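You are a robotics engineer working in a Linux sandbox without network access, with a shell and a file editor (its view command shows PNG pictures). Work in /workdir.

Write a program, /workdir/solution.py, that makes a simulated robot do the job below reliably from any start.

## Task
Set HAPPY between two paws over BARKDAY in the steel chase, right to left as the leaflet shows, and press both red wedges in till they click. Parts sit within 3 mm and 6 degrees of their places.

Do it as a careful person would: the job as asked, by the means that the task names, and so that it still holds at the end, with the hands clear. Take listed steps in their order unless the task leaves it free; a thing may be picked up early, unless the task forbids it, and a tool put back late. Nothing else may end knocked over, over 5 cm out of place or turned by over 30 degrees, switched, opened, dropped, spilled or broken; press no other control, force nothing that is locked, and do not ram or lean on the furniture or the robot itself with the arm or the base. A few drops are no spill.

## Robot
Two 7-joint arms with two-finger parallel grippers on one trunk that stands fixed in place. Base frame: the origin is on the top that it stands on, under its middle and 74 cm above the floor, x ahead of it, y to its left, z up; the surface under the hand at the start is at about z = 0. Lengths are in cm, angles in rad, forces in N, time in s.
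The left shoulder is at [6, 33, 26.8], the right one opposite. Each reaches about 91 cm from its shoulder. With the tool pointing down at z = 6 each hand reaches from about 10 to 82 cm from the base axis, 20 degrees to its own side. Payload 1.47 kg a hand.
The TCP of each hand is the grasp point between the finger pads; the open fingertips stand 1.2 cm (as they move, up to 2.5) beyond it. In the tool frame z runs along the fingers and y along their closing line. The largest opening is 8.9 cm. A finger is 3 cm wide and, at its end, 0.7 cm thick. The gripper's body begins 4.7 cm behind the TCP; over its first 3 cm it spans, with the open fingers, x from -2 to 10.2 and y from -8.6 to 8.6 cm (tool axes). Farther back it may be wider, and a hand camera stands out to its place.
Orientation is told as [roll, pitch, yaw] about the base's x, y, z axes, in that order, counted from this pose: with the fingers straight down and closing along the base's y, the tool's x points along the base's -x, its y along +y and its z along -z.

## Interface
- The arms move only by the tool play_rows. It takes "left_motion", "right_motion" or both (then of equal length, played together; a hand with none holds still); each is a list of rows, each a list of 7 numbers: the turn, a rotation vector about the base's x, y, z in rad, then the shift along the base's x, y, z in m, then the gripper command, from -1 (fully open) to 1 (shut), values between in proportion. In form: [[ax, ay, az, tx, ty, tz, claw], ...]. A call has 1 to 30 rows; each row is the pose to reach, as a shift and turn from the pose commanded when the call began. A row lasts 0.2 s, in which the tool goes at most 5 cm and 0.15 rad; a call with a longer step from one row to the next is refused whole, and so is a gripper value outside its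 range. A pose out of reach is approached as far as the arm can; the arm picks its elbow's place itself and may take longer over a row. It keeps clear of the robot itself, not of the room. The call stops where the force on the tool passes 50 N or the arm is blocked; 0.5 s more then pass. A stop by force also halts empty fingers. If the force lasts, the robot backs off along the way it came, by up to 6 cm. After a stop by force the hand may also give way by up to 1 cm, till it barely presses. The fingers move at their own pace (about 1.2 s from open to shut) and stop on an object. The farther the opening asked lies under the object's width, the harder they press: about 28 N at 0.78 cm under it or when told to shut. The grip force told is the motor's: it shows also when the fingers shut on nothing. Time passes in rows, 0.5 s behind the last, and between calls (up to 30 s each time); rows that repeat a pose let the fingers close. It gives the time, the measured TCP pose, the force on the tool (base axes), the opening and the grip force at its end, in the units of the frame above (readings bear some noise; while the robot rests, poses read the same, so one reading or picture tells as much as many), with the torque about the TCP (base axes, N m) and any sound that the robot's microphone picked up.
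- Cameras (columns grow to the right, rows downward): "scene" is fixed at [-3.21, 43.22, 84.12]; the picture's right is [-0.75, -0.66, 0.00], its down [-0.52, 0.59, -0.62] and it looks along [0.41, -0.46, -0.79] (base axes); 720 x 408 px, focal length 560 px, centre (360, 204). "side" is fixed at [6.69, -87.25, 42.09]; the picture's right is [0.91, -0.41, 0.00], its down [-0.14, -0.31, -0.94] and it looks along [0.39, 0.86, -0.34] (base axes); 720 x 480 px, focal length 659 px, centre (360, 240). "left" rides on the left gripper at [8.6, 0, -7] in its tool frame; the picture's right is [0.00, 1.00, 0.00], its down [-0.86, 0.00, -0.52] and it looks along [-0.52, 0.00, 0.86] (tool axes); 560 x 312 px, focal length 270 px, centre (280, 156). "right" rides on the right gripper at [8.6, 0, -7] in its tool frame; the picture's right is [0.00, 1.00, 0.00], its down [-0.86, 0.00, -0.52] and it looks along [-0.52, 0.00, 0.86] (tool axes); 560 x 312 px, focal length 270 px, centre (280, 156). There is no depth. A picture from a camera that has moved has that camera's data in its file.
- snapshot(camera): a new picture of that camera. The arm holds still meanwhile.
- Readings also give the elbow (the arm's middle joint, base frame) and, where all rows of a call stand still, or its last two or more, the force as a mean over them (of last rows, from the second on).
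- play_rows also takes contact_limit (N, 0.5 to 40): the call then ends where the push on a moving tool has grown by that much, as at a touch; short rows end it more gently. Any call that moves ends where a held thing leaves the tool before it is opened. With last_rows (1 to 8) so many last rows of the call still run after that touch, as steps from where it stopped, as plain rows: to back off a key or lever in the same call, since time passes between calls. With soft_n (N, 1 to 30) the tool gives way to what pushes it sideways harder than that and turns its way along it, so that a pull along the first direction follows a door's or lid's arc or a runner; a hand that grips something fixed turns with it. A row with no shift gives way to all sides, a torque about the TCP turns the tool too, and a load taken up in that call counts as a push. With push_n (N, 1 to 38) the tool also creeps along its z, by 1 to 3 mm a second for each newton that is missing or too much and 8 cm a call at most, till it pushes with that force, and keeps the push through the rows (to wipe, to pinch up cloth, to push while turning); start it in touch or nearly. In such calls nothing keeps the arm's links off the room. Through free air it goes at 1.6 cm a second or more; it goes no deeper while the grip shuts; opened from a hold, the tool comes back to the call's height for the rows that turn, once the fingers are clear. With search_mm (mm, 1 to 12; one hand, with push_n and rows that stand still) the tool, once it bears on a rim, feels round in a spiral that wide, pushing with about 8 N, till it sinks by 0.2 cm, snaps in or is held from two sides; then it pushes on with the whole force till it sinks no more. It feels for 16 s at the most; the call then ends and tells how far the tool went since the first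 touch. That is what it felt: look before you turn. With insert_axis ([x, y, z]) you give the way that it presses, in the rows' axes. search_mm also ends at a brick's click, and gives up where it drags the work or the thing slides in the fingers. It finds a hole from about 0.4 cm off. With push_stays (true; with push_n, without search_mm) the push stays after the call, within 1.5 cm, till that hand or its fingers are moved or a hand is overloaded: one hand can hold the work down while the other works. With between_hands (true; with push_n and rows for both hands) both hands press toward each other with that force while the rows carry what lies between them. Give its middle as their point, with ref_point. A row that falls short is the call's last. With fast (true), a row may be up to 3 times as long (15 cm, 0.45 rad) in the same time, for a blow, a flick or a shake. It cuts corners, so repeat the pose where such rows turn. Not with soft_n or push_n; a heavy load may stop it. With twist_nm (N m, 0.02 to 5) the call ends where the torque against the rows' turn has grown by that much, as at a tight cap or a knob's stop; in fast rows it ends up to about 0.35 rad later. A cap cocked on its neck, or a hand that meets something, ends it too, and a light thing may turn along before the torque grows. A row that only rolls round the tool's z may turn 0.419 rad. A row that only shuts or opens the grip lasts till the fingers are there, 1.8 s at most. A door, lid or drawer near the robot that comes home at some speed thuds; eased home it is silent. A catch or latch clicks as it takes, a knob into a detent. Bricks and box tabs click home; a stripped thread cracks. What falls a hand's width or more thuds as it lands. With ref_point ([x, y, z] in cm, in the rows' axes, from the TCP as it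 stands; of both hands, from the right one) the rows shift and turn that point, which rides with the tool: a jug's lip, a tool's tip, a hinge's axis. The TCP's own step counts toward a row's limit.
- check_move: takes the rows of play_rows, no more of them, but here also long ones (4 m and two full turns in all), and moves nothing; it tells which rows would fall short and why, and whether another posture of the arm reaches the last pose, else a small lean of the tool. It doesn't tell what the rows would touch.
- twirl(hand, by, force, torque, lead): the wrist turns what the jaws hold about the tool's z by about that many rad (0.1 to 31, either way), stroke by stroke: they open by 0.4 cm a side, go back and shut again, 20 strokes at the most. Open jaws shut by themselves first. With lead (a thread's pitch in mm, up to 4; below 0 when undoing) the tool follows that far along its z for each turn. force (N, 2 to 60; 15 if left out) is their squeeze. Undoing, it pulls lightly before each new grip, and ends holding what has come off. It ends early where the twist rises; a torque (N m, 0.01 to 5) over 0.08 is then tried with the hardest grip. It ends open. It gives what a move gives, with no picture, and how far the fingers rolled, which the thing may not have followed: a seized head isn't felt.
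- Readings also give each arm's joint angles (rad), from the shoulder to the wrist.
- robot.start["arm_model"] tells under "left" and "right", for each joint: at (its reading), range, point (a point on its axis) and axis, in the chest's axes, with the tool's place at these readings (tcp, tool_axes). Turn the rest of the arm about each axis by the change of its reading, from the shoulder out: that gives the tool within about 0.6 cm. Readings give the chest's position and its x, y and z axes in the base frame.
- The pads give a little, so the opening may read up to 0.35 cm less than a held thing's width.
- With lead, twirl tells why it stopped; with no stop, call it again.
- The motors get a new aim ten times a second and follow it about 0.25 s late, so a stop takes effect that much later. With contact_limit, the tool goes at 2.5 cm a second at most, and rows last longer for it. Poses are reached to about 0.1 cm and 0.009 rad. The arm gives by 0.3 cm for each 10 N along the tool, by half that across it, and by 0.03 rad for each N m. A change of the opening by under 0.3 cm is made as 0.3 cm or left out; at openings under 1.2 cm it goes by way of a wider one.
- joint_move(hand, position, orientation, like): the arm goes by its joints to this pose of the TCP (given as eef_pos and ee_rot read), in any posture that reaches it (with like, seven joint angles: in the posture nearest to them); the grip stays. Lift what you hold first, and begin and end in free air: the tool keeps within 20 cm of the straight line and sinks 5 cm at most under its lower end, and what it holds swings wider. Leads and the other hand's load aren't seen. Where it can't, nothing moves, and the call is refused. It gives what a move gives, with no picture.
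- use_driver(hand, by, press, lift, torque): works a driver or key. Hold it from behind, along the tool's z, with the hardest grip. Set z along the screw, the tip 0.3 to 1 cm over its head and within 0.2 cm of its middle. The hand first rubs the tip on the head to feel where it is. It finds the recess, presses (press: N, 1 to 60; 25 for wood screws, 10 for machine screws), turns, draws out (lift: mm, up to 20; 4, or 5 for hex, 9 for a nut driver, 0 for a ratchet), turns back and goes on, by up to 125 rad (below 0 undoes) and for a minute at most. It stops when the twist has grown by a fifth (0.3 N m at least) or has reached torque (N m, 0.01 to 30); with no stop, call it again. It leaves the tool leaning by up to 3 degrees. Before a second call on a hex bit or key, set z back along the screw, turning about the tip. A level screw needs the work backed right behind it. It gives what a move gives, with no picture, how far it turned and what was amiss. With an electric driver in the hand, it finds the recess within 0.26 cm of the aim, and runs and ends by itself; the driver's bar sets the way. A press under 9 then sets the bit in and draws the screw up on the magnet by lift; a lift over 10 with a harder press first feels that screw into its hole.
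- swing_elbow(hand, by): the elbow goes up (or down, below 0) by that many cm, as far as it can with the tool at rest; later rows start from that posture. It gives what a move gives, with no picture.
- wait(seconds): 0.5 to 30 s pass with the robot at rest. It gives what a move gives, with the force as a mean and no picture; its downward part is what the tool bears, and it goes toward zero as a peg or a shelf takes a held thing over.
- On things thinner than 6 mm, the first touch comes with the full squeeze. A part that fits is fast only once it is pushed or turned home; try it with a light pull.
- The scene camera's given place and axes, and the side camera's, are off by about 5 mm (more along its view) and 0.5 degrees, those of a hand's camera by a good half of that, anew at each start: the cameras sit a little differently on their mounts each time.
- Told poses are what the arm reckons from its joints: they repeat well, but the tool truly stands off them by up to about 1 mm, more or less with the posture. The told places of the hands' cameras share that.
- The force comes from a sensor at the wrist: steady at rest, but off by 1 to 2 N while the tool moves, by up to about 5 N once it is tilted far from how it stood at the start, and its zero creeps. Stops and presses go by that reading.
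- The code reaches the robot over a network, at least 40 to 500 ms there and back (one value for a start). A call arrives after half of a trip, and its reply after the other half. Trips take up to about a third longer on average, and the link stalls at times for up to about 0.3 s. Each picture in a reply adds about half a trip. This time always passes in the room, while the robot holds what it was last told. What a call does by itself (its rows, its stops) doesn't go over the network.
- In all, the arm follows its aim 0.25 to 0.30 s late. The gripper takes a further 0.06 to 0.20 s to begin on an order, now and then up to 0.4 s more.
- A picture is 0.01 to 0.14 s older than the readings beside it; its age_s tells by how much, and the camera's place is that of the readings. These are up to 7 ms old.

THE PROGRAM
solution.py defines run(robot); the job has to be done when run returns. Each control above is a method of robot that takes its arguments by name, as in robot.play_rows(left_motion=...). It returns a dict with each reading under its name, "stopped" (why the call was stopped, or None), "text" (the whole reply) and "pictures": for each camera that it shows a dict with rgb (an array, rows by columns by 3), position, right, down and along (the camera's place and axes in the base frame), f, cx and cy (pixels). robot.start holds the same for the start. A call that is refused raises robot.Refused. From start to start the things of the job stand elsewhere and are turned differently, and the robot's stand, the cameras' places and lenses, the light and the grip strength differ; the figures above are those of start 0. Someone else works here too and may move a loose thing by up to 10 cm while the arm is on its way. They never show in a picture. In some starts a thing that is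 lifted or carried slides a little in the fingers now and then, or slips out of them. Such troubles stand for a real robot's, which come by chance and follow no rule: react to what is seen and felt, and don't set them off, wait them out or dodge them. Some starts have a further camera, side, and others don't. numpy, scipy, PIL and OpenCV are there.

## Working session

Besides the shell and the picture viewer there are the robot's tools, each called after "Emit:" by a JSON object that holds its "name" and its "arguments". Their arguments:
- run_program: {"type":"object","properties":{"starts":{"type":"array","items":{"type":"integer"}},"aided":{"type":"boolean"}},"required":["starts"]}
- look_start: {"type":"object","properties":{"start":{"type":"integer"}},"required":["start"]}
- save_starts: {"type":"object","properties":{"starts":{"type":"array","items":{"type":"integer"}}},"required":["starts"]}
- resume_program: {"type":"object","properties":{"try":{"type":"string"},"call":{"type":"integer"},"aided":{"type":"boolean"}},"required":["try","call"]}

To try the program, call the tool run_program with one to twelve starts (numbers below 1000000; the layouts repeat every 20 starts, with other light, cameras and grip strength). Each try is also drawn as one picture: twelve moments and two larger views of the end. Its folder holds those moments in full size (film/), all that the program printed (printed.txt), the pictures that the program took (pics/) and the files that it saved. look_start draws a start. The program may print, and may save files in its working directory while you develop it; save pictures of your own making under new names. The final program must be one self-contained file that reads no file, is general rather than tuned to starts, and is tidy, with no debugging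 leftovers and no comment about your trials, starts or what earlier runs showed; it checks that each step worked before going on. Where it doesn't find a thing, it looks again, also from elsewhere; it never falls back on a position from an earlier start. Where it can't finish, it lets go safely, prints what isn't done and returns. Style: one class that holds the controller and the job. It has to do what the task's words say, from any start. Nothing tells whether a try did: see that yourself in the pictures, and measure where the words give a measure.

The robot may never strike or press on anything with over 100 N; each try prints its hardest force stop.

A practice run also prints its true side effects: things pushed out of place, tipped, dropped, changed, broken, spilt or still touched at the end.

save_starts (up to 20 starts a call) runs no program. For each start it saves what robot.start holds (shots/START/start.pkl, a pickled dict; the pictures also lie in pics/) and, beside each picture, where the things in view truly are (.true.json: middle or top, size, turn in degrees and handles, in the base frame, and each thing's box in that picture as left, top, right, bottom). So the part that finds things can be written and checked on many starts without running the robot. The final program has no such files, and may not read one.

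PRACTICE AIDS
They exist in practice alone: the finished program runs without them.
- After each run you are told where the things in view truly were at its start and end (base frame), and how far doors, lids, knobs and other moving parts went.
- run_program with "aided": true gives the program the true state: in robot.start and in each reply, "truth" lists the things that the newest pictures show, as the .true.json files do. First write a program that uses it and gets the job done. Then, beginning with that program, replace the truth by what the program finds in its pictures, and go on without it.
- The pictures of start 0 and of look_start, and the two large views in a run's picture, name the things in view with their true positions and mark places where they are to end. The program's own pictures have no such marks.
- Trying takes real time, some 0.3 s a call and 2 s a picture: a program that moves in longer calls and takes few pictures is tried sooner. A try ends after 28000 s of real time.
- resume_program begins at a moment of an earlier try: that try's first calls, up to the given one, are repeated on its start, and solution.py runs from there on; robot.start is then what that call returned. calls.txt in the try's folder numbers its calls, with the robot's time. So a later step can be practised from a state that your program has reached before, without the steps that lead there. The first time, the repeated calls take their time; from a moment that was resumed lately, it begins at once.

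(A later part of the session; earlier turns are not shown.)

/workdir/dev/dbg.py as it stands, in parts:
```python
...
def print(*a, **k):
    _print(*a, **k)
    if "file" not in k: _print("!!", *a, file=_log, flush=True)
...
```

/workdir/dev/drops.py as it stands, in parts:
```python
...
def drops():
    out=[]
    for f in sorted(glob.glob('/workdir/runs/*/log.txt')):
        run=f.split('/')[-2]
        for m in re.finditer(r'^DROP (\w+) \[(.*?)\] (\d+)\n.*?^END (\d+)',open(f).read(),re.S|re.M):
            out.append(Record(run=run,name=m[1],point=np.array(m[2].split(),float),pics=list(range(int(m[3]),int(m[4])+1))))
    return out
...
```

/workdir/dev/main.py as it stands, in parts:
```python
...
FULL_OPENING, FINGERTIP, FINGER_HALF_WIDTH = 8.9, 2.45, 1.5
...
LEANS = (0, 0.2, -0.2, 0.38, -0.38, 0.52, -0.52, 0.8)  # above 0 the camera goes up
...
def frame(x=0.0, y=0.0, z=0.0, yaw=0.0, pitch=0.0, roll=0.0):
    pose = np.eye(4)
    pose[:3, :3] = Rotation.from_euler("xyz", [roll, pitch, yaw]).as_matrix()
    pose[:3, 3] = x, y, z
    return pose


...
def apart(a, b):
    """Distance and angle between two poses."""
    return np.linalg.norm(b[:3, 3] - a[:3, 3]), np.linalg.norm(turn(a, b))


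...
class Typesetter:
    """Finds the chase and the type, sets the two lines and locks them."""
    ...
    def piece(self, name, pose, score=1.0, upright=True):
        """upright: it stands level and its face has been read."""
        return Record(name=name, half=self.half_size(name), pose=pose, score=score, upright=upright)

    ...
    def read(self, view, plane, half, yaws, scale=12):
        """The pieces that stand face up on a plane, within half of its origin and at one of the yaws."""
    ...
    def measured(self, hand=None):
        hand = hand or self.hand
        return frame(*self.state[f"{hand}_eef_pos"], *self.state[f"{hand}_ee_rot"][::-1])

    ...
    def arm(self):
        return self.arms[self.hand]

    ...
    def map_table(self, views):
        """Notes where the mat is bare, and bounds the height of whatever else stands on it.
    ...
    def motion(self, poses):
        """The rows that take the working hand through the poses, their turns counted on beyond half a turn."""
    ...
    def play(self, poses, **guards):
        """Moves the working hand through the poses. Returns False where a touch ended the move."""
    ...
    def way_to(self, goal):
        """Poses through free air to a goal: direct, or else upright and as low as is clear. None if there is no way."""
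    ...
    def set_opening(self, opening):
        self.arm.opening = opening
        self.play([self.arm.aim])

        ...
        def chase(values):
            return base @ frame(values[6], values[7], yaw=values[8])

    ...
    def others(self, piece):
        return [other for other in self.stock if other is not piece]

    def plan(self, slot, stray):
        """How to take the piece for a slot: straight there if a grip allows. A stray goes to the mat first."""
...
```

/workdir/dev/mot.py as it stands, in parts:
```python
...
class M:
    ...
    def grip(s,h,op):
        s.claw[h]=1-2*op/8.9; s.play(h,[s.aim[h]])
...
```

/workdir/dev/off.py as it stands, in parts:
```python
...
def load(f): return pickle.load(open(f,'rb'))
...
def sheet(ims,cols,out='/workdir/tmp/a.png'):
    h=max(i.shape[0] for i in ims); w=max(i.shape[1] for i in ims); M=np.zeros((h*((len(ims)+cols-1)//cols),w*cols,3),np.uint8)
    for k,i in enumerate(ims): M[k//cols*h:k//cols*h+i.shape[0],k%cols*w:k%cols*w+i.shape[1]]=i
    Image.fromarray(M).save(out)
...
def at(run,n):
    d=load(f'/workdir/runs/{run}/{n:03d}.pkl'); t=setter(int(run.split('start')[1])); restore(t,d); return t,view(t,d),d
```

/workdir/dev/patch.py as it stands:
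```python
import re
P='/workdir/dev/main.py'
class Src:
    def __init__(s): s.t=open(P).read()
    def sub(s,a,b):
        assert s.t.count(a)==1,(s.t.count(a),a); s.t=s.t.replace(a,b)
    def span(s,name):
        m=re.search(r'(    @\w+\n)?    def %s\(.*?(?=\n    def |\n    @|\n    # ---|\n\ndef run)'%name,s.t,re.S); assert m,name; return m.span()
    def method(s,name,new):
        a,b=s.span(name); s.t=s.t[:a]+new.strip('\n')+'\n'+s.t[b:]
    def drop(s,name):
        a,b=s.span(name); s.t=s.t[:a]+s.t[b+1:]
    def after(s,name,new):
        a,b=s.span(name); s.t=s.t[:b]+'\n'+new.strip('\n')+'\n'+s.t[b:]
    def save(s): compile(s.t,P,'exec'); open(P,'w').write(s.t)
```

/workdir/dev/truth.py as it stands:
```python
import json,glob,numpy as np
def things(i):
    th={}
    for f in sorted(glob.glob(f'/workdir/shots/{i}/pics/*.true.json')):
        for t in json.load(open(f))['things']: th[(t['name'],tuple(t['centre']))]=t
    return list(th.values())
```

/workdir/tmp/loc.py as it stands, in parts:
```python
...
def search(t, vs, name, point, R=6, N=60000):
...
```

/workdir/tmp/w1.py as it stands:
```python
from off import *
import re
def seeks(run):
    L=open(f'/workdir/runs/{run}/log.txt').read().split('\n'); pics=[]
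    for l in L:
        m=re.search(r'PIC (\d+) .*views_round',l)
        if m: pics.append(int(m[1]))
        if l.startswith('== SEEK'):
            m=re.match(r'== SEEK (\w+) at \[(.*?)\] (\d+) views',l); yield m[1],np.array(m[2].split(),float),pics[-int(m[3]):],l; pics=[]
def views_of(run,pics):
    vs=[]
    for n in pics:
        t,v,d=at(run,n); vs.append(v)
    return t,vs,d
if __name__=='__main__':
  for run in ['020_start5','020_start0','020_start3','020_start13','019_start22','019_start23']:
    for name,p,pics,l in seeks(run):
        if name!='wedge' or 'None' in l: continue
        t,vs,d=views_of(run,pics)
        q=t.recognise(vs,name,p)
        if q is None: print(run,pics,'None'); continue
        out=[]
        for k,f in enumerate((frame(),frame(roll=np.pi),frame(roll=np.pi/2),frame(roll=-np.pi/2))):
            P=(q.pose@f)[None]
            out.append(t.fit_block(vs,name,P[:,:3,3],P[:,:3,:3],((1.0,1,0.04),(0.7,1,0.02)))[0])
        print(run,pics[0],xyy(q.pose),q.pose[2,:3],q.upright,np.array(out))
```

```bash
cd /workdir; sed -n '243,258p' runs/024_start72/log.txt | cut -c1-250; echo ...; sed -n '590,612p' runs/024_start72/log.txt | cut -c1-250; echo ...; sed -n '765,800p' runs/024_start72/log.txt | cut -c1-330
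```

```text
   spot [0.03 0.03 0.   0.46]
#204 420.3 r compose>fill>fetch [ 23.99 -35.06  10.5 ] [ 0.   -0.2  -3.14] F [-0.4, 0.6, 0.1] op 2.92 j3 -0.0 
== PLAN P ('right', 4) from [ 24.28 -35.09   3.56 -90.21] up [0. 0. 1.] [18.14  3.25  0.   -0.2 ] goal [ 21.    -2.     1.17 -90.21] up [-0.  0.  1.] [34.34  2.01  0.   -0.2 ]
#205 PIC 040 right fill>fetch>pick
   read P:0.86/1.00
   spot [ 0.05 -0.02  0.    0.35]
#206 422.4 r fill>fetch>pick [ 23.98 -35.18   8.02] [ 0.   -0.2  -3.14] F [-0.5, 0.4, 0.4] op 2.92 j3 -0.0 
#207 425.5 r fetch>pick>feed [ 24.08 -35.16   6.27] [ 0.   -0.2  -3.14] F [-0.3, 0.4, 0.5] op 2.92 j3 -0.0 TOUCH
#208 426.7 r fetch>pick>feed [ 24.07 -35.16   6.27] [ 0.   -0.2  -3.14] F [-0.4, 0.6, 0.5] op 2.92 j3 -0.0 
#209 428.1 r fetch>pick>feed [ 24.08 -35.17   6.27] [ 0.   -0.2  -3.14] F [-0.3, 0.2, 0.5] op 2.92 j3 -0.0 TOUCH
   feed left 0.46
!! Setback: the fingers met something over the P
#210 429.8 r compose>free_hand>rise [ 24.   -35.15  10.52] [ 0.   -0.2  -3.14] F [-0.2, 0.2, 0.3] op 2.92 j3 -0.0 
#211 431.7 r get_bearings>survey>set_opening [ 24.02 -35.16  10.52] [ 0.   -0.2  -3.14] F [0.0, 0.3, 0.2] op 8.88 j3 -0.0 
#213 438.0 r compose>get_bearings>survey [ 26.82 -19.76  29.66] [ 0.    0.18 -0.86] F [-0.1, 0.3, 0.2] op 8.88 j3 -0.3 
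#214 441.1 r compose>get_bearings>survey [ 28.03 -12.96  37.98] [-0.    0.35  0.  ] F [-0.5, 0.2, 0.1] op 8.88 j3 -0.5 
...
#488 1019.4 l insert>release>set_opening [ 17.82 -14.47   4.39] [-0.    0.    1.67] F [0.5, 0.8, 0.1] op 3.52 j3 0.3 
#489 1021.5 l fill>insert>release [ 17.78 -14.48  10.55] [-0.    0.    1.66] F [0.9, 0.5, -0.2] op 3.52 j3 0.3 
#490 PIC 081 left compose>fill>confirm
   read K:0.95/1.00 D:0.91/1.00
   spot [-0.04 -0.02 -0.    0.08]
#492 1030.4 l use>park>travel [30.77 36.73 33.98] [-0.  0. -3.] F [0.8, 0.3, -0.1] op 3.52 j3 -0.2 
#494 1033.9 r compose>fill>fetch [ 25.38 -43.55  10.47] [ 0.   -0.    3.14] F [0.5, 0.5, 0.2] op 3.16 j3 -0.6 
== PLAN A ('right', 4) from [ 24.26 -43.54   3.56 -90.29] up [0. 0. 1.] [22.04  3.63  0.    0.  ] goal [ 20.    -2.     1.17 -90.29] up [0. 0. 1.] [34.49  2.02  0.    0.  ]
#495 PIC 082 right fill>fetch>pick
   read A:0.93/0.98
   spot [-0.05 -0.07  0.    0.03]
#496 1036.0 r fill>fetch>pick [ 25.21 -43.51   8.54] [ 0.   -0.    3.14] F [0.4, 0.4, -0.3] op 3.16 j3 -0.7 
#497 1039.3 r fetch>pick>feed [ 25.31 -43.51   6.42] [-0.    0.    3.14] F [-0.1, 0.6, 4.0] op 3.16 j3 -0.7 
   feed left 0.0
#498 1041.0 r fetch>pick>set_opening [ 25.29 -43.48   6.44] [ 0.   -0.    3.14] F [0.8, 0.7, 3.4] op 2.2 j3 -0.7 
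#499 1042.8 r fill>fetch>pick [ 25.25 -43.45  10.51] [ 0.01 -0.    3.14] F [0.1, 0.7, -0.3] op 2.2 j3 -0.6 
#501 1047.6 r fill>put_down>travel [21.07 -1.93 10.5 ] [0.01 0.   3.14] F [0.7, 0.5, -0.3] op 2.2 j3 0.2 
#502 1049.0 r compose>fill>put_down [21.1  -2.02  7.43] [-0.   -0.    3.14] F [0.2, 0.4, 0.0] op 0.0 j3 0.2  stopped in row 3 (right hand): the held thing left the tool; the commanded pose is now the measured one
!! Setback: stopped in row 3 (right hand): the held thing left the tool; the commanded pose is now the measured one
#503 1050.7 r compose>free_hand>set_opening [21.1  -2.03  7.41] [-0.   -0.    3.14] F [0.3, 0.5, -0.2] op 3.48 j3 0.2 
#504 1052.4 r compose>free_hand>rise [21.07 -2.05 10.5 ] [-0.   -0.    3.14] F [0.4, 0.6, -0.1] op 3.48 j3 0.2 
#505 1054.3 r get_bearings>survey>set_opening [21.07 -2.05 10.48] [-0.   -0.    3.14] F [0.3, 0.5, -0.2] op 8.88 j3 0.2 
#507 1060.6 r compose>get_bearings>survey [ 26.41 -10.4   31.52] [ 0.    0.26 -0.73] F [0.2, 0.4, 0.0] op 8.88 j3 -0.6 
...
#670 1421.5 r compose>fill>insert [ 17.58 -11.74   7.59] [ 0.    0.   -1.48] F [-0.1, 0.2, -0.1] op 2.52 j3 0.2 
#671 1425.9 r insert>sink>feed [ 17.64 -11.71   4.4 ] [ 0.    0.   -1.48] F [-0.1, 0.1, 0.9] op 2.52 j3 0.2 TOUCH
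   feed left 0.43
#672 1427.2 r compose>fill>insert [ 17.62 -11.7    4.48] [ 0.    0.   -1.48] F [-0.2, 0.3, 0.0] op 2.52 j3 0.2 
#673 1430.3 r fill>insert>feed [ 17.7  -12.41   4.54] [ 0.    0.   -1.48] F [-0.9, 2.6, -0.4] op 2.52 j3 0.2 TOUCH
   feed left 0.6
#674 1431.7 r insert>release>set_opening [ 17.63 -12.51   4.44] [ 0.    0.   -1.48] F [-0.1, 0.1, -0.3] op 3.52 j3 0.2 
#675 1433.8 r fill>insert>release [ 17.62 -12.51  10.49] [-0.    0.   -1.48] F [-0.2, 0.0, 0.0] op 3.52 j3 0.2 
#676 PIC 113 right compose>fill>confirm
   read A:0.91/0.98 D:0.90/1.00
   spot [-0.02  0.   -0.   -0.04]
#678 1444.9 r compose>fill>fetch [ 28.89 -30.69  10.49] [-0.   -0.    2.14] F [-0.1, 0.2, -0.2] op 3.12 j3 0.3 
#679 1450.4 r compose>fill>fetch [ 19.87 -43.51  10.46] [ 0.    0.2  -0.01] F [0.1, 0.1, 0.2] op 3.12 j3 0.5 
== PLAN Y ('right', 0) from [ 18.22 -43.48   3.56 -90.46] up [0. 0. 1.] [17.4   0.64  0.    0.2 ] goal [ 20.    -2.     1.17 -90.46] up [-0.  0.  1.] [34.73  5.17  0.    0.2 ]
#680 PIC 114 right fill>fetch>pick
   read Y:0.94/1.00
   spot [ 0.03 -0.04  0.    0.2 ]
#681 1452.5 r fill>fetch>pick [ 19.86 -43.47   8.44] [ 0.   0.2 -0. ] F [-0.1, 0.0, 0.1] op 3.12 j3 0.5 
#682 1455.8 r fetch>pick>feed [ 19.86 -43.55   6.22] [ 0.   0.2 -0. ] F [-0.1, -0.1, 0.0] op 3.12 j3 0.5 
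   feed left 0.0
#683 1457.5 r fetch>pick>set_opening [ 19.87 -43.55   6.23] [ 0.   0.2 -0. ] F [-0.2, 0.1, 0.2] op 2.08 j3 0.5 
#684 1459.3 r fill>fetch>pick [ 19.83 -43.55  10.53] [ 0.   0.2 -0. ] F [0.2, -0.2, -0.4] op 2.08 j3 0.5 
#685 CHECK put_down>travel>way_to 22 right hand would fall short: row 22 (row 22: the arm would meet the robot's body; short by 0.0 cm and 5.184 rad; another posture of the arm reaches the last pose)
#686 CHECK put_down>travel>way_to 22 right hand would fall short: row 22 (row 22: the arm would meet the robot's body; short by 2.8 cm and 5.149 rad; another posture of the arm reaches the last pose)
#687 CHECK put_down>travel>way_to 23 right hand would fall short: row 23 (row 23: the arm would meet the robot's body; short by 3.7 cm and 5.131 rad; another posture of the arm reaches the last pose)
#688 CHECK put_down>travel>way_to 25 right hand would fall short: row 25 (row 25: the arm would meet the robot's body; short by 1.2 cm and 5.131 rad; another posture of the arm reaches the last pose)
!! Setback: there is no clear way for the hand
#690 1467.4 r free_hand>find_chase>view_of [ 23.01 -21.31  15.81] [0.   0.05 2.48] F [0.0, 0.0, 0.1] op 2.08 j3 0.4 
#691 1470.1 r free_hand>find_chase>view_of [ 19.79 -16.03  17.75] [ 0.    0.   -3.04] F [0.2, -0.3, -0.1] op 2.08 j3 0.3 
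#692 PIC 115 right free_hand>find_chase>view_of
   chase [-0.04 -0.02  0.   -0.1 ]
#694 1473.8 r put_aside>put_down>travel [18.31 -2.15 10.48] [ 0.    0.2  -3.04] F [-0.1, 0.1, -0.2] op 2.08 j3 0.9 
#695 1475.3 r free_hand>put_aside>put_down [18.4  -2.21  7.33] [-0.    0.2  -3.04] F [-0.1, 0.4, 0.0] op 2.08 j3 1.0 
#696 1480.2 r put_aside>put_down>feed [18.41 -2.17  3.81] [-0.    0.2  -3.04] F [0.0, 0.1, 0.7] op 2.08 j3 1.2 TOUCH
   feed left 0.37
#697 1481.6 r put_down>release>set_opening [18.41 -2.17  3.81] [-0.    0.2  -3.04] F [-0.1, 0.0, 0.1] op 3.08 j3 1.2 
```

```bash
cd /workdir; sed -n '205,212p' runs/024_start72/calls.txt | cut -c1-400; grep -n '== PLAN' runs/024_start72/log.txt | cut -c1-220; cat > tmp/h1.py <<'E'
from off import *
t,v,d=at('024_start72',40)
print(d['last']['text'])
sheet([cv2.resize(v.rgb,None,fx=2,fy=2,interpolation=cv2.INTER_CUBIC)],1)
E
export PYTHONPATH=dev:tmp:$PYTHONPATH; python tmp/h1.py
```

```text
205 420.6 s snapshot
206 422.4 s play_rows
207 425.5 s play_rows
208 426.7 s play_rows
209 428.1 s play_rows
210 429.8 s play_rows
211 431.7 s play_rows
212 432.1 s check_move
129:== PLAN paw ('left', 2) from [ 20.13   9.39   3.56 -93.9 ] up [0. 0. 1.] [27.1   2.52  0.    0.  ] goal None
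154:== PLAN H ('right', 6) from [ 24.22 -47.71   3.56 -90.3 ] up [0. 0. 1.] [23.41  5.39  0.    0.  ] goal [ 21.    -2.     1.17 -90.3 ] up [0. 0. 1.] [34.45  3.59  0.    0.  ]
172:== PLAN H ('left', 2) from [ 21.    -2.     1.17 -90.3 ] up [-0.  0.  1.] [37.52  2.72  0.    0.  ] goal None
197:== PLAN A ('right', 6) from [ 19.86   5.19   3.56 -93.69] up [0. 0. 1.] [41.16  3.42  0.    0.  ] goal None
221:== PLAN P ('right', 6) from [ 14.43  13.98   3.56 -93.61] up [0. 0. 1.] [48.44  3.25  0.    0.  ] goal None
245:== PLAN P ('right', 4) from [ 24.28 -35.09   3.56 -90.21] up [0. 0. 1.] [18.14  3.25  0.   -0.2 ] goal [ 21.    -2.     1.17 -90.21] up [-0.  0.  1.] [34.34  2.01  0.   -0.2 ]
311:== PLAN P ('right', 6) from [ 24.33 -35.21   3.63 -90.19] up [0. 0. 1.] [18.44  4.82  0.    0.38] goal [ 20.    -2.     1.17 -90.19] up [-0. -0.  1.] [34.23  3.56  0.    0.38]
332:== PLAN P ('right', 2) from [ 20.    -2.     1.17 -90.19] up [-0.  0.  1.] [34.66  0.41  0.    0.  ] goal None
357:== PLAN Y ('right', 6) from [ 20.96  21.98   3.56 -94.05] up [0. 0. 1.] [57.58  3.33  0.    0.  ] goal None
381:== PLAN paw ('right', 4) from [ 18.3  -30.9    3.56 -90.42] up [0. 0. 1.] [12.26  2.96 -0.   -0.38] goal [ 20.    -2.     1.16 -90.42] up [-0.  0.  1.] [33.93  1.98 -0.   -0.38]
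397:== PLAN paw ('right', 6) from [ 20.    -2.     1.17 -90.42] up [-0.  0.  1.] [34.48  3.55  0.    0.  ] goal None
423:== PLAN B ('left', 2) from [ 20.4   13.59   3.56 -93.94] up [0. 0. 1.] [23.67  2.42  0.    0.  ] goal None
447:== PLAN A ('left', 2) from [ 13.84   5.6    3.56 -93.86] up [0. 0. 1.] [27.97  2.79  0.    0.  ] goal None
473:== PLAN R ('right', 4) from [ 18.28 -39.31   3.56 -89.99] up [0. 0. 1.] [13.61  3.62  0.   -0.38] goal [ 20.    -2.     1.17 -89.99] up [0. 0. 1.] [33.93  1.99  0.   -0.38]
490:== PLAN R ('left', 2) from [ 20.    -2.     1.17 -89.99] up [-0.  0.  1.] [37.08  2.75  0.    0.  ] goal None
515:== PLAN K ('right', 4) from [ 14.99  22.38   3.56 -93.72] up [0. 0. 1.] [56.09  1.66  0.   -0.2 ] goal [ 20.    -2.     1.17 -93.72] up [0. 0. 1.] [33.93  1.92 -0.   -0.2 ]
532:== PLAN K ('left', 2) from [ 20.    -2.     1.17 -93.72] up [-0.  0.  1.] [37.19  2.69  0.    0.  ] goal None
556:== PLAN D ('left', 2) from [ 24.31 -30.91   3.56 -89.65] up [0. 0. 1.] [66.72  2.87 -0.    0.2 ] goal [ 20.    -2.     1.17 -89.65] up [-0.  0.  1.] [37.93  2.77  0.    0.2 ]
572:== PLAN D ('left', 2) from [ 20.    -2.     1.17 -89.65] up [-0.  0.  1.] [37.13  2.76  0.    0.  ] goal None
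597:== PLAN A ('right', 4) from [ 24.26 -43.54   3.56 -90.29] up [0. 0. 1.] [22.04  3.63  0.    0.  ] goal [ 20.    -2.     1.17 -90.29] up [0. 0. 1.] [34.49  2.02  0.    0.  ]
660:== PLAN A ('right', 7) from [ 24.14  -3.07   1.17 116.57] up [-0. -0. -1.] [34.88  4.78  0.   -0.38] goal [19.   -2.    1.57 65.12] up [-0.   -0.95 -0.32] [33.6   4.71 -0.    0.86]
688:== PLAN A ('left', 5) from [ 19.71  -2.29   1.17 116.57] up [ 0.  0. -1.] [37.12  5.45  0.   -0.38] goal [  24.     -2.      1.42 -115.44] up [ 0.95  0.   -0.32] [40.23  5.39  0.    0.86]
718:== PLAN A ('right', 5) from [  23.79   -2.44    1.1  -115.08] up [ 1. -0. -0.] [36.45  3.23  0.   -0.38] goal [ 20.    -2.     1.46 -80.7 ] up [ 0.32 -0.    0.95] [32.84  3.75 -0.    0.86]
752:== PLAN A ('right', 2) from [20.04 -2.37  1.16 99.36] up [ 0. -0.  1.] [33.25  0.6  -0.   -0.  ] goal None
778:== PLAN Y ('right', 0) from [ 18.22 -43.48   3.56 -90.46] up [0. 0. 1.] [17.4   0.64  0.    0.2 ] goal [ 20.    -2.     1.17 -90.46] up [-0.  0.  1.] [34.73  5.17  0.    0.2 ]
840:== PLAN Y ('right', 2) from [20.   -2.    1.17 95.61] up [0. 0. 1.] [33.51  0.53  0.    0.  ] goal None
865:== PLAN wedge ('right', 6) from [ 14.12   9.81   3.45 -93.78] up [0. 0. 1.] [44.52  3.26  0.    0.  ] goal None
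910:== PLAN wedge ('right', 6) from [ 18.22 -47.68   3.45 -89.69] up [0. 0. 1.] [18.6   5.57  0.    0.2 ] goal [ 20.    -2.     1.05 -89.69] up [-0.  0.  1.] [34.62  3.56  0.    0.2 ]
928:== PLAN wedge ('left', 2) from [ 20.    -2.     1.05 -89.69] up [-0.  0.  1.] [36.8   2.76  0.    0.  ] goal None
time: 420.3
left_eef_pos: [30.71, 36.7, 33.98]
left_ee_rot: [0.003, -0.002, -2.991]
left_ft_force: [0.7, 0.7, 0.3]
left_torque: [-0.07, 0.07, 0.01]
left_opening: 3.52
left_grasp_force: 0.2
left_joint angles: [0.131, -0.798, -0.175, 2.36, -0.122, 1.574, 0.159]
left_elbow: [-11.09, 36.2, 51.02]
right_eef_pos: [23.99, -35.06, 10.5]
right_ee_rot: [0.0, -0.197, -3.14]
right_ft_force: [-0.4, 0.6, 0.1]
right_torque: [-0.09, -0.05, 0.0]
right_opening: 2.92
right_grasp_force: 0.0
right_joint angles: [-0.07, -0.74, -0.028, 3.0, -0.042, 1.079, -0.068]
right_elbow: [-9.91, -31.99, 52.0]
right joints allow a turn about the tool's z of: [3.84, -4.014]
chest position: [0.0, -0.01, 26.81]
chest axes: [[1.0, 0.0, 0.0], [0.0, 1.0, 0.0], [0.0, 0.0, 1.0]]
```

View /workdir/tmp/a.png

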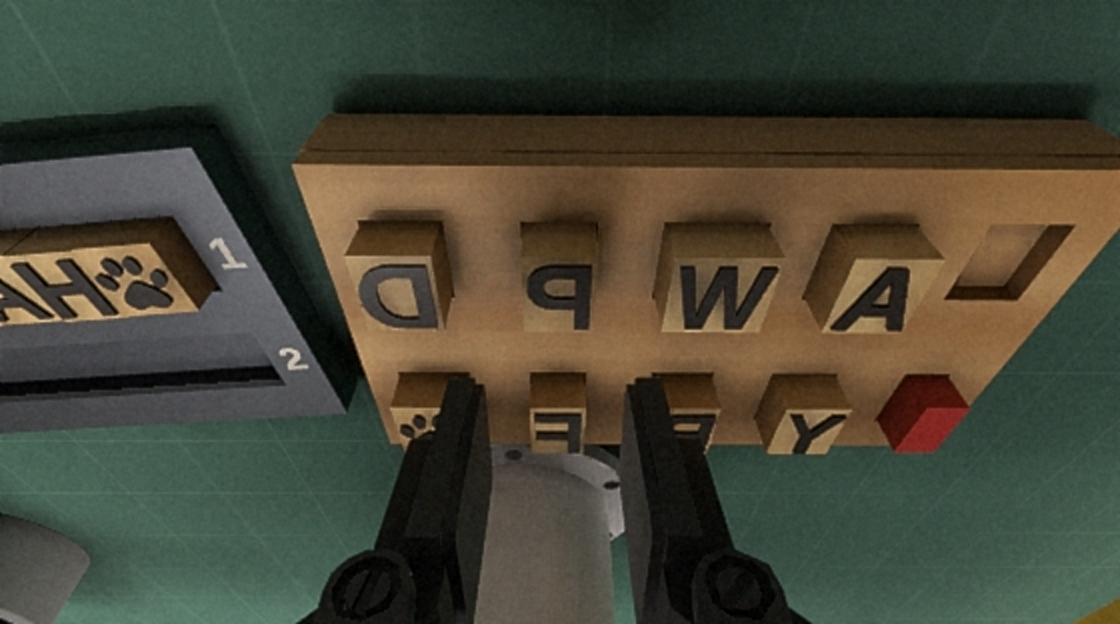

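```bash
cd /workdir; cp dev/main.py dev/main_v4b.py; cat dev/plans.py; cat > tmp/p6.py <<'E'
from patch import Src
s=Src()
s.sub("FINGER = ((0, 0.72), (0.6, 0.72), (1.15, 1.3), (2.5, 1.5), (4, 2.2), (6, 3.1))","FINGER = ((0, 0.72), (0.6, 1.0), (1.0, 1.35), (2.5, 1.5), (4, 2.2), (6, 3.1))")
s.sub("PLAY = 1.0 ","PLAY = 0.8 ")
s.sub("apart(pose, chase(values))[0] > 0.12","apart(pose, chase(values))[0] > 0.2")
s.sub("""            spins = short + np.outer([0, -2 * np.pi, 2 * np.pi], short / max(np.linalg.norm(short), 1e-9))
""","""            axis = spin if np.linalg.norm(spin) > 5.5 else short
            spins = short + np.outer([0, -2 * np.pi, 2 * np.pi], axis / max(np.linalg.norm(axis), 1e-9))
""")
s.save()
E
export PYTHONPATH=dev:tmp:$PYTHONPATH; python tmp/p6.py; cat > tmp/g9.py <<'E'
from w1 import *
import re,sys
for run in ['024_start72','024_start64','024_start67','024_start73','021_start43','021_start46','021_start59','021_start48','024_start65']:
    n=int(re.search(r'PIC (\d+) .*pick',open(f'runs/{run}/log.txt').read())[1])
    t,v,d=at(run,n); t.map_table([]); out=[]
    for k,slot in enumerate(t.slots):
        if k==0: slot.seen=slot.place; continue
        try:
            q=t.plan(slot,None); t.stock=t.others(q.piece); slot.seen=slot.place
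            tip=(q.grip@frame(z=-FINGERTIP))[:3,3]
            out.append(f"{slot.name}"+('' if q.goal is None else f"*(w{q.width:.1f} d{-tip[2]:.1f} s{np.hypot(*tip[:2]):.1f} l{np.arccos(min(1,q.grip[2,2])):.1f})"))
        except RuntimeError as e:
            out.append(f'{slot.name}FAIL'); slot.seen=slot.place
    print(run,' '.join(out),flush=True)
E
python tmp/g9.py; python tmp/g5.py
```

```text
"""offline planning of all 16 slots in each layout, from true places and the start pictures' table map"""
from off import *
def world(i, jitter=0):
    t=setter(i); th=things(i%20); t.chase=chase_truth(i)
    st=load(f'/workdir/shots/{i%20}/start.pkl')
    P=[]
    for x in th:
        n=x['name']
        if 'chase' in n: continue
        name=WEDGE if 'wedge' in n else PAW if 'paw' in n else n.split()[1].upper()
        P.append(t.piece(name,frame(*x['centre'][:2],POCKET_FLOOR+t.half_size(name)[2],np.radians(x['yaw']))))
    vs=[]
    for c in ('scene','side'):
        if c in st['pictures']:
            t.open_part=lambda v,c,shape: np.ones(shape,np.float32)
            vs.append(t.develop(c,st['pictures'][c]))
    t.cases=[]
    for side in (1,-1):
        g=[p for p in P if (p.pose[1,3]-t.chase[1,3])*side>0]
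        R=frame(yaw=heading(g[0].pose)); L=apply(np.linalg.inv(R),[p.pose[:3,3] for p in g]); c=R@frame(*(L.min(0)+L.max(0))[:2]/2); t.cases.append(c)
        for x,y in product((-8.4,-4.2,0,4.2,8.4),(-3,3)):
            q=c@frame(x,y,3.56)
            if all(apart(q,p.pose)[0]>2 for p in P): P.append(t.piece('W',q))
    for x in P:
        if x.name=='W' and sum(p.name==WEDGE for p in P)<2 and x.pose[1,3]<t.chase[1,3]: pass
    t.stock=P
    rows,cols=np.indices(t.mat_seen.shape); X=cols+MAP_CENTRE[0]-MAP_HALF[0]+.5; Y=rows-MAP_HALF[1]+.5
    t.mat_seen=(X>-5)&(np.abs(Y)<70)&~((X>t.chase[0,3]+12)&(np.abs(Y-t.chase[1,3])<22))&(Y>t.chase[1,3]-45)
    t.map_table([])
    for h in SIDE: t.arms[h].aim=t.rest_pose(h)
    return t
if __name__=='__main__':
  for i in [int(a) for a in sys.argv[1:]]:
    t=world(i); out=[]; t0=time.time()
    for k,slot in enumerate(t.slots):
        opts=''.join(str(int(t.can_set(h,None,slot,t.setting_grip(slot,f)))) for h in SIDE for f in (0,np.pi))
        if not any(p.name==slot.name for p in t.stock): out.append(f'{slot.name}[{opts}]?'); slot.seen=slot.place; continue
        try:
            q=t.plan(slot,None); t.stock=t.others(q.piece); slot.seen=slot.place
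            out.append(f"{slot.name}[{opts}]"+('' if q.goal is None else '*'))
        except RuntimeError as e:
            out.append(f'{slot.name}[{opts}]FAIL'); slot.seen=slot.place
    print(i,' '.join(out),'%.0fs'%(time.time()-t0),flush=True)
024_start72 H*(w2.5 d0.3 s0.0 l0.0) A P P*(w1.9 d0.2 s0.7 l0.2) Y paw*(w2.3 d-0.1 s1.1 l0.4) B A R*(w2.0 d-0.1 s1.1 l0.4) K*(w2.2 d0.2 s0.7 l0.2) D*(w2.5 d0.2 s0.7 l0.2) A*(w2.2 d-0.3 s1.1 l0.0) Y*(w2.1 d-0.3 s1.2 l0.2) wedge wedge*(w2.5 d0.1 s1.1 l0.2)
024_start64 H A P P*(w2.5 d0.3 s0.0 l0.0) Y*(w2.5 d0.3 s0.3 l0.0) paw*(w2.3 d0.2 s0.7 l0.2) B A R*(w2.5 d0.2 s0.7 l0.2) K D A Y*(w2.5 d0.3 s0.0 l0.0) wedge*(w2.5 d0.3 s0.0 l0.0) wedge*(w2.5 d0.3 s0.0 l0.0)
024_start67 H*(w2.1 d0.2 s0.7 l0.2) A P*(w1.9 d0.3 s0.0 l0.0) P Y*(w2.5 d-0.0 s0.0 l0.2) paw B A R K*(w2.2 d-0.1 s1.1 l0.4) D A*(w2.5 d0.1 s0.7 l0.2) Y*(w2.5 d-0.1 s0.3 l0.4) wedge*(w2.5 d0.3 s0.0 l0.0) wedge*(w1.4 d-0.3 s0.7 l0.4)
024_start73 H A P P Y paw*(w2.5 d-0.2 s0.7 l0.2) B A R*(w2.5 d0.3 s0.0 l0.0) K D*(w2.1 d-0.0 s1.1 l0.0) A Y wedge wedge
021_start43 H*(w2.1 d0.3 s1.1 l0.0) A P*(w2.5 d0.2 s0.7 l0.2) P Y paw B A R*(w2.0 d0.1 s0.7 l0.2) K D A*(w2.2 d-0.3 s1.1 l0.0) Y*(w2.1 d-0.3 s1.2 l0.2) wedge wedge*(w1.4 d-0.1 s1.1 l0.2)
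021_start46 H A P P Y paw B A R*(w2.5 d0.2 s0.7 l0.2) K*(w2.5 d-0.1 s1.1 l0.2) D A Y*(w2.1 d0.2 s0.7 l0.2) wedge wedge*(w1.4 d0.1 s1.1 l0.2)
021_start59 H A P P Y paw B A R K*(w2.5 d0.2 s0.7 l0.2) D A Y wedge wedge
021_start48 H A P*(w2.5 d-0.5 s1.1 l0.0) P Y paw*(w2.5 d0.3 s0.7 l0.0) B A R*(w2.0 d0.3 s1.1 l0.0) K D A Y*(w2.5 d0.3 s0.3 l0.0) wedge wedge
024_start65 H A P P Y paw B A R K D A Y wedge wedge
20 R [ 30.99 -17.83   1.   176.96] [ 1. -0.  0.] -> ('right', 6) w 2.33 [29.24  0.55  3.15  4.11  0.   -0.   -0.  ] goal [ 20.    -2.     1.   176.96] [ 1.  0. -0.] 1s
22 K [ 17.58 -16.69   2.21  89.96] [ 0.04 -0.69 -0.72] -> ('left', 2) w 3.43 [50.32 -1.34  4.36  3.   -0.    0.   -0.  ] goal [21.   -2.    1.75 89.96] [ 0.04 -0.69 -0.72] 3s
19 R [ 18.16 -17.4    1.98 -90.  ] [ 0.  0. -1.] -> ('right', 6) w 2.00 [20.41  0.93  4.64  3.71  0.   -0.38 -0.  ] goal [20.   -2.    1.57 30.14] [ 0.   -0.95 -0.32] 2s
32 P [  34.4   -12.65    2.17 -101.55] [ 0.   -0.28 -0.96] -> ('left', 4) w 1.90 [53.74 -1.01  4.32  3.99  0.    0.    0.  ] goal [ 19.   -14.     1.57 -99.61] [ 0.   -0.95 -0.32] 1s
75 wedge [ 26.8   -9.72   3.5  -46.01] [ 0.49  0.55 -0.67] -> ('right', 3) w 1.40 [32.57  0.86  6.07  1.83  0.52  0.18  0.  ] goal [  29.    -18.      1.38 -115.79] [ 0.    0.99 -0.12] 1s
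27 D [ 28.86 -26.16   3.49 -80.53] [-0.01  0.77  0.64] -> ('right', 4) w 2.10 [23.89  0.29  5.94  3.02 -0.01  0.   -0.  ] goal [ 29.    -5.     1.51 -80.36] [0.   0.32 0.95] 1s
0 A [ 36.29 -12.04   2.53 -15.62] [-0.01  0.67  0.74] -> ('right', 6) w 2.20 [36.88  0.6   4.68  3.84 -0.01 -0.   -0.  ] goal [ 32.   -27.     1.4  -15.34] [0.   0.21 0.98] 0s
```

```bash
cd /workdir; cat > tmp/p7.py <<'E'
from patch import Src
s=Src()
s.sub('''        ways = [(self.approach(hand, square), hand, lean, np.linalg.inv(piece.pose) @ square)
                for lean, square, hand in product(LEANS, squares, hands)]
        for approach, hand, lean, square in sorted(ways, key=lambda way: self.tried[way[0]]):
''','''        ways = [(self.approach(hand, square), hand, depths, lean, np.linalg.inv(piece.pose) @ square)
                for depths, lean, square, hand in product(DEPTHS, LEANS, squares, hands)]
        for approach, hand, depths, lean, square in sorted(ways, key=lambda way: self.tried[way[0]]):
''')
s.sub("product((0.3, 0, -0.3, -0.5), (0, 0.3","product(depths, (0, 0.3")
s.sub("LEANS = (0,","DEPTHS = ((0.3, 0), (-0.3, -0.5))  # of the fingertips under a piece's middle: firm holds, then shallow ones\nLEANS = (0,")
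s.save()
E
export PYTHONPATH=dev:tmp:$PYTHONPATH; python tmp/p7.py; time python tmp/g9.py; python tmp/g5.py
```

```text
024_start72 H*(w2.5 d0.3 s0.0 l0.0) A P P*(w1.9 d0.2 s0.7 l0.2) Y paw*(w2.3 d-0.1 s1.1 l0.4) B A R*(w2.0 d-0.1 s1.1 l0.4) K*(w2.2 d0.2 s0.7 l0.2) D*(w2.5 d0.2 s0.7 l0.2) A*(w2.5 d0.2 s0.7 l0.2) Y*(w2.5 d-0.1 s1.1 l0.4) wedge wedge*(w2.5 d0.1 s1.1 l0.2)
024_start64 H A P P*(w2.5 d0.3 s0.0 l0.0) Y*(w2.5 d0.3 s0.3 l0.0) paw*(w2.3 d0.2 s0.7 l0.2) B A R*(w2.5 d0.2 s0.7 l0.2) K D A Y*(w2.5 d0.3 s0.0 l0.0) wedge*(w2.5 d0.3 s0.0 l0.0) wedge*(w2.5 d0.3 s0.0 l0.0)
024_start67 H*(w2.1 d0.2 s0.7 l0.2) A P*(w1.9 d0.3 s0.0 l0.0) P Y*(w2.5 d-0.0 s0.0 l0.2) paw B A R K*(w2.2 d-0.1 s1.1 l0.4) D A*(w2.5 d0.1 s0.7 l0.2) Y*(w2.5 d-0.1 s0.3 l0.4) wedge*(w2.5 d0.3 s0.0 l0.0) wedge*(w1.4 d-0.3 s0.7 l0.4)
024_start73 H A P P Y paw*(w2.5 d-0.1 s1.1 l0.4) B A R*(w2.5 d0.3 s0.0 l0.0) K D*(w2.1 d-0.0 s1.1 l0.0) A Y wedge wedge
021_start43 H*(w2.1 d0.3 s1.1 l0.0) A P*(w2.5 d0.2 s0.7 l0.2) P Y paw B A R*(w2.0 d0.1 s0.7 l0.2) K D A*(w2.5 d-0.0 s0.0 l0.2) Y*(w2.1 d-0.1 s1.1 l0.4) wedge wedge*(w1.4 d-0.3 s0.7 l0.4)
021_start46 H A P P Y paw B A R*(w2.5 d0.2 s0.7 l0.2) K*(w2.5 d0.2 s0.7 l0.2) D A Y*(w2.1 d0.2 s0.7 l0.2) wedge wedge*(w1.4 d0.1 s1.1 l0.2)
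021_start59 H A P P Y paw B A R K*(w2.5 d0.2 s0.7 l0.2) D A Y wedge wedge
021_start48 H A P*(w2.5 d0.3 s1.1 l0.0) P Y paw*(w2.5 d0.3 s0.7 l0.0) B A R*(w2.0 d0.3 s1.1 l0.0) K D A Y*(w2.5 d0.3 s0.3 l0.0) wedge wedge
024_start65 H A P P Y paw B A R K D A Y wedge wedge
20 R [ 30.99 -17.83   1.   176.96] [ 1. -0.  0.] -> ('right', 6) w 2.33 [29.24  0.55  3.15  4.11  0.   -0.   -0.  ] goal [ 20.    -2.     1.   176.96] [ 1.  0. -0.] 1s
22 K [ 17.58 -16.69   2.21  89.96] [ 0.04 -0.69 -0.72] -> ('left', 2) w 3.43 [50.32 -1.34  4.36  3.   -0.    0.   -0.  ] goal [21.   -2.    1.75 89.96] [ 0.04 -0.69 -0.72] 2s
19 R [ 18.16 -17.4    1.98 -90.  ] [ 0.  0. -1.] -> ('right', 6) w 2.00 [20.41  0.93  4.64  3.71  0.   -0.38 -0.  ] goal [20.   -2.    1.57 30.14] [ 0.   -0.95 -0.32] 2s
32 P [  34.4   -12.65    2.17 -101.55] [ 0.   -0.28 -0.96] -> ('left', 4) w 1.90 [53.74 -1.01  4.32  3.99  0.    0.    0.  ] goal [ 19.   -14.     1.57 -99.61] [ 0.   -0.95 -0.32] 1s
75 wedge [ 26.8   -9.72   3.5  -46.01] [ 0.49  0.55 -0.67] -> ('right', 3) w 1.40 [32.15  0.87  5.49  1.99  0.57  0.72  0.  ] goal [  29.    -18.      1.26 -106.11] [ 0.  1. -0.] 1s
27 D [ 28.86 -26.16   3.49 -80.53] [-0.01  0.77  0.64] -> ('right', 4) w 2.10 [23.89  0.29  5.94  3.02 -0.01  0.   -0.  ] goal [ 29.    -5.     1.51 -80.36] [0.   0.32 0.95] 0s
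0 A [ 36.29 -12.04   2.53 -15.62] [-0.01  0.67  0.74] -> ('right', 6) w 2.20 [36.88  0.6   4.68  3.84 -0.01 -0.   -0.  ] goal [ 32.   -27.     1.4  -15.34] [0.   0.21 0.98] 0s
real	1m14.929s
user	1m14.484s
sys	0m0.104s
```

```bash
cd /workdir; cat > dev/drop.py <<'E'

_travel = Typesetter.travel
def _dropping(self, goal):
    if not hasattr(self, "rng"):
        self.rng = np.random.default_rng(int(self.robot.start["left_eef_pos"][0] * 100) + 7)
        self.drops = {int(self.rng.integers(1, 7)), int(self.rng.integers(7, 14)), int(self.rng.integers(12, 16))}
    caller = sys._getframe(1)
    k = [s is caller.f_locals["slot"] for s in self.slots].index(True) if caller.f_code.co_name == "insert" else None
    if k in self.drops:
        self.drops.remove(k)
        way = self.way_to(goal)
        n = int(self.rng.integers(min(5, len(way) - 1), len(way)))
        if n > 5: self.play(way[:n - 5])
        rows = self.motion(way[max(n - 5, 0):n + 1])
        for r in list(rows.values())[0][-3:]: r[6] = 0.0
        self.state = self.robot.play_rows(**rows)
        self.arm.aim = self.measured() if self.state["stopped"] else way[n]
        self.set_opening(4.4); self.set_opening(0)
        raise RuntimeError(f"TEST DROP of {self.load.name} at {np.round(self.arm.aim[:2, 3])}")
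    _travel(self, goal)
Typesetter.travel = _dropping
E
cat dev/main.py dev/dbg.py dev/drop.py > solution.py; python -m py_compile solution.py && echo ok
```

```text
ok
```

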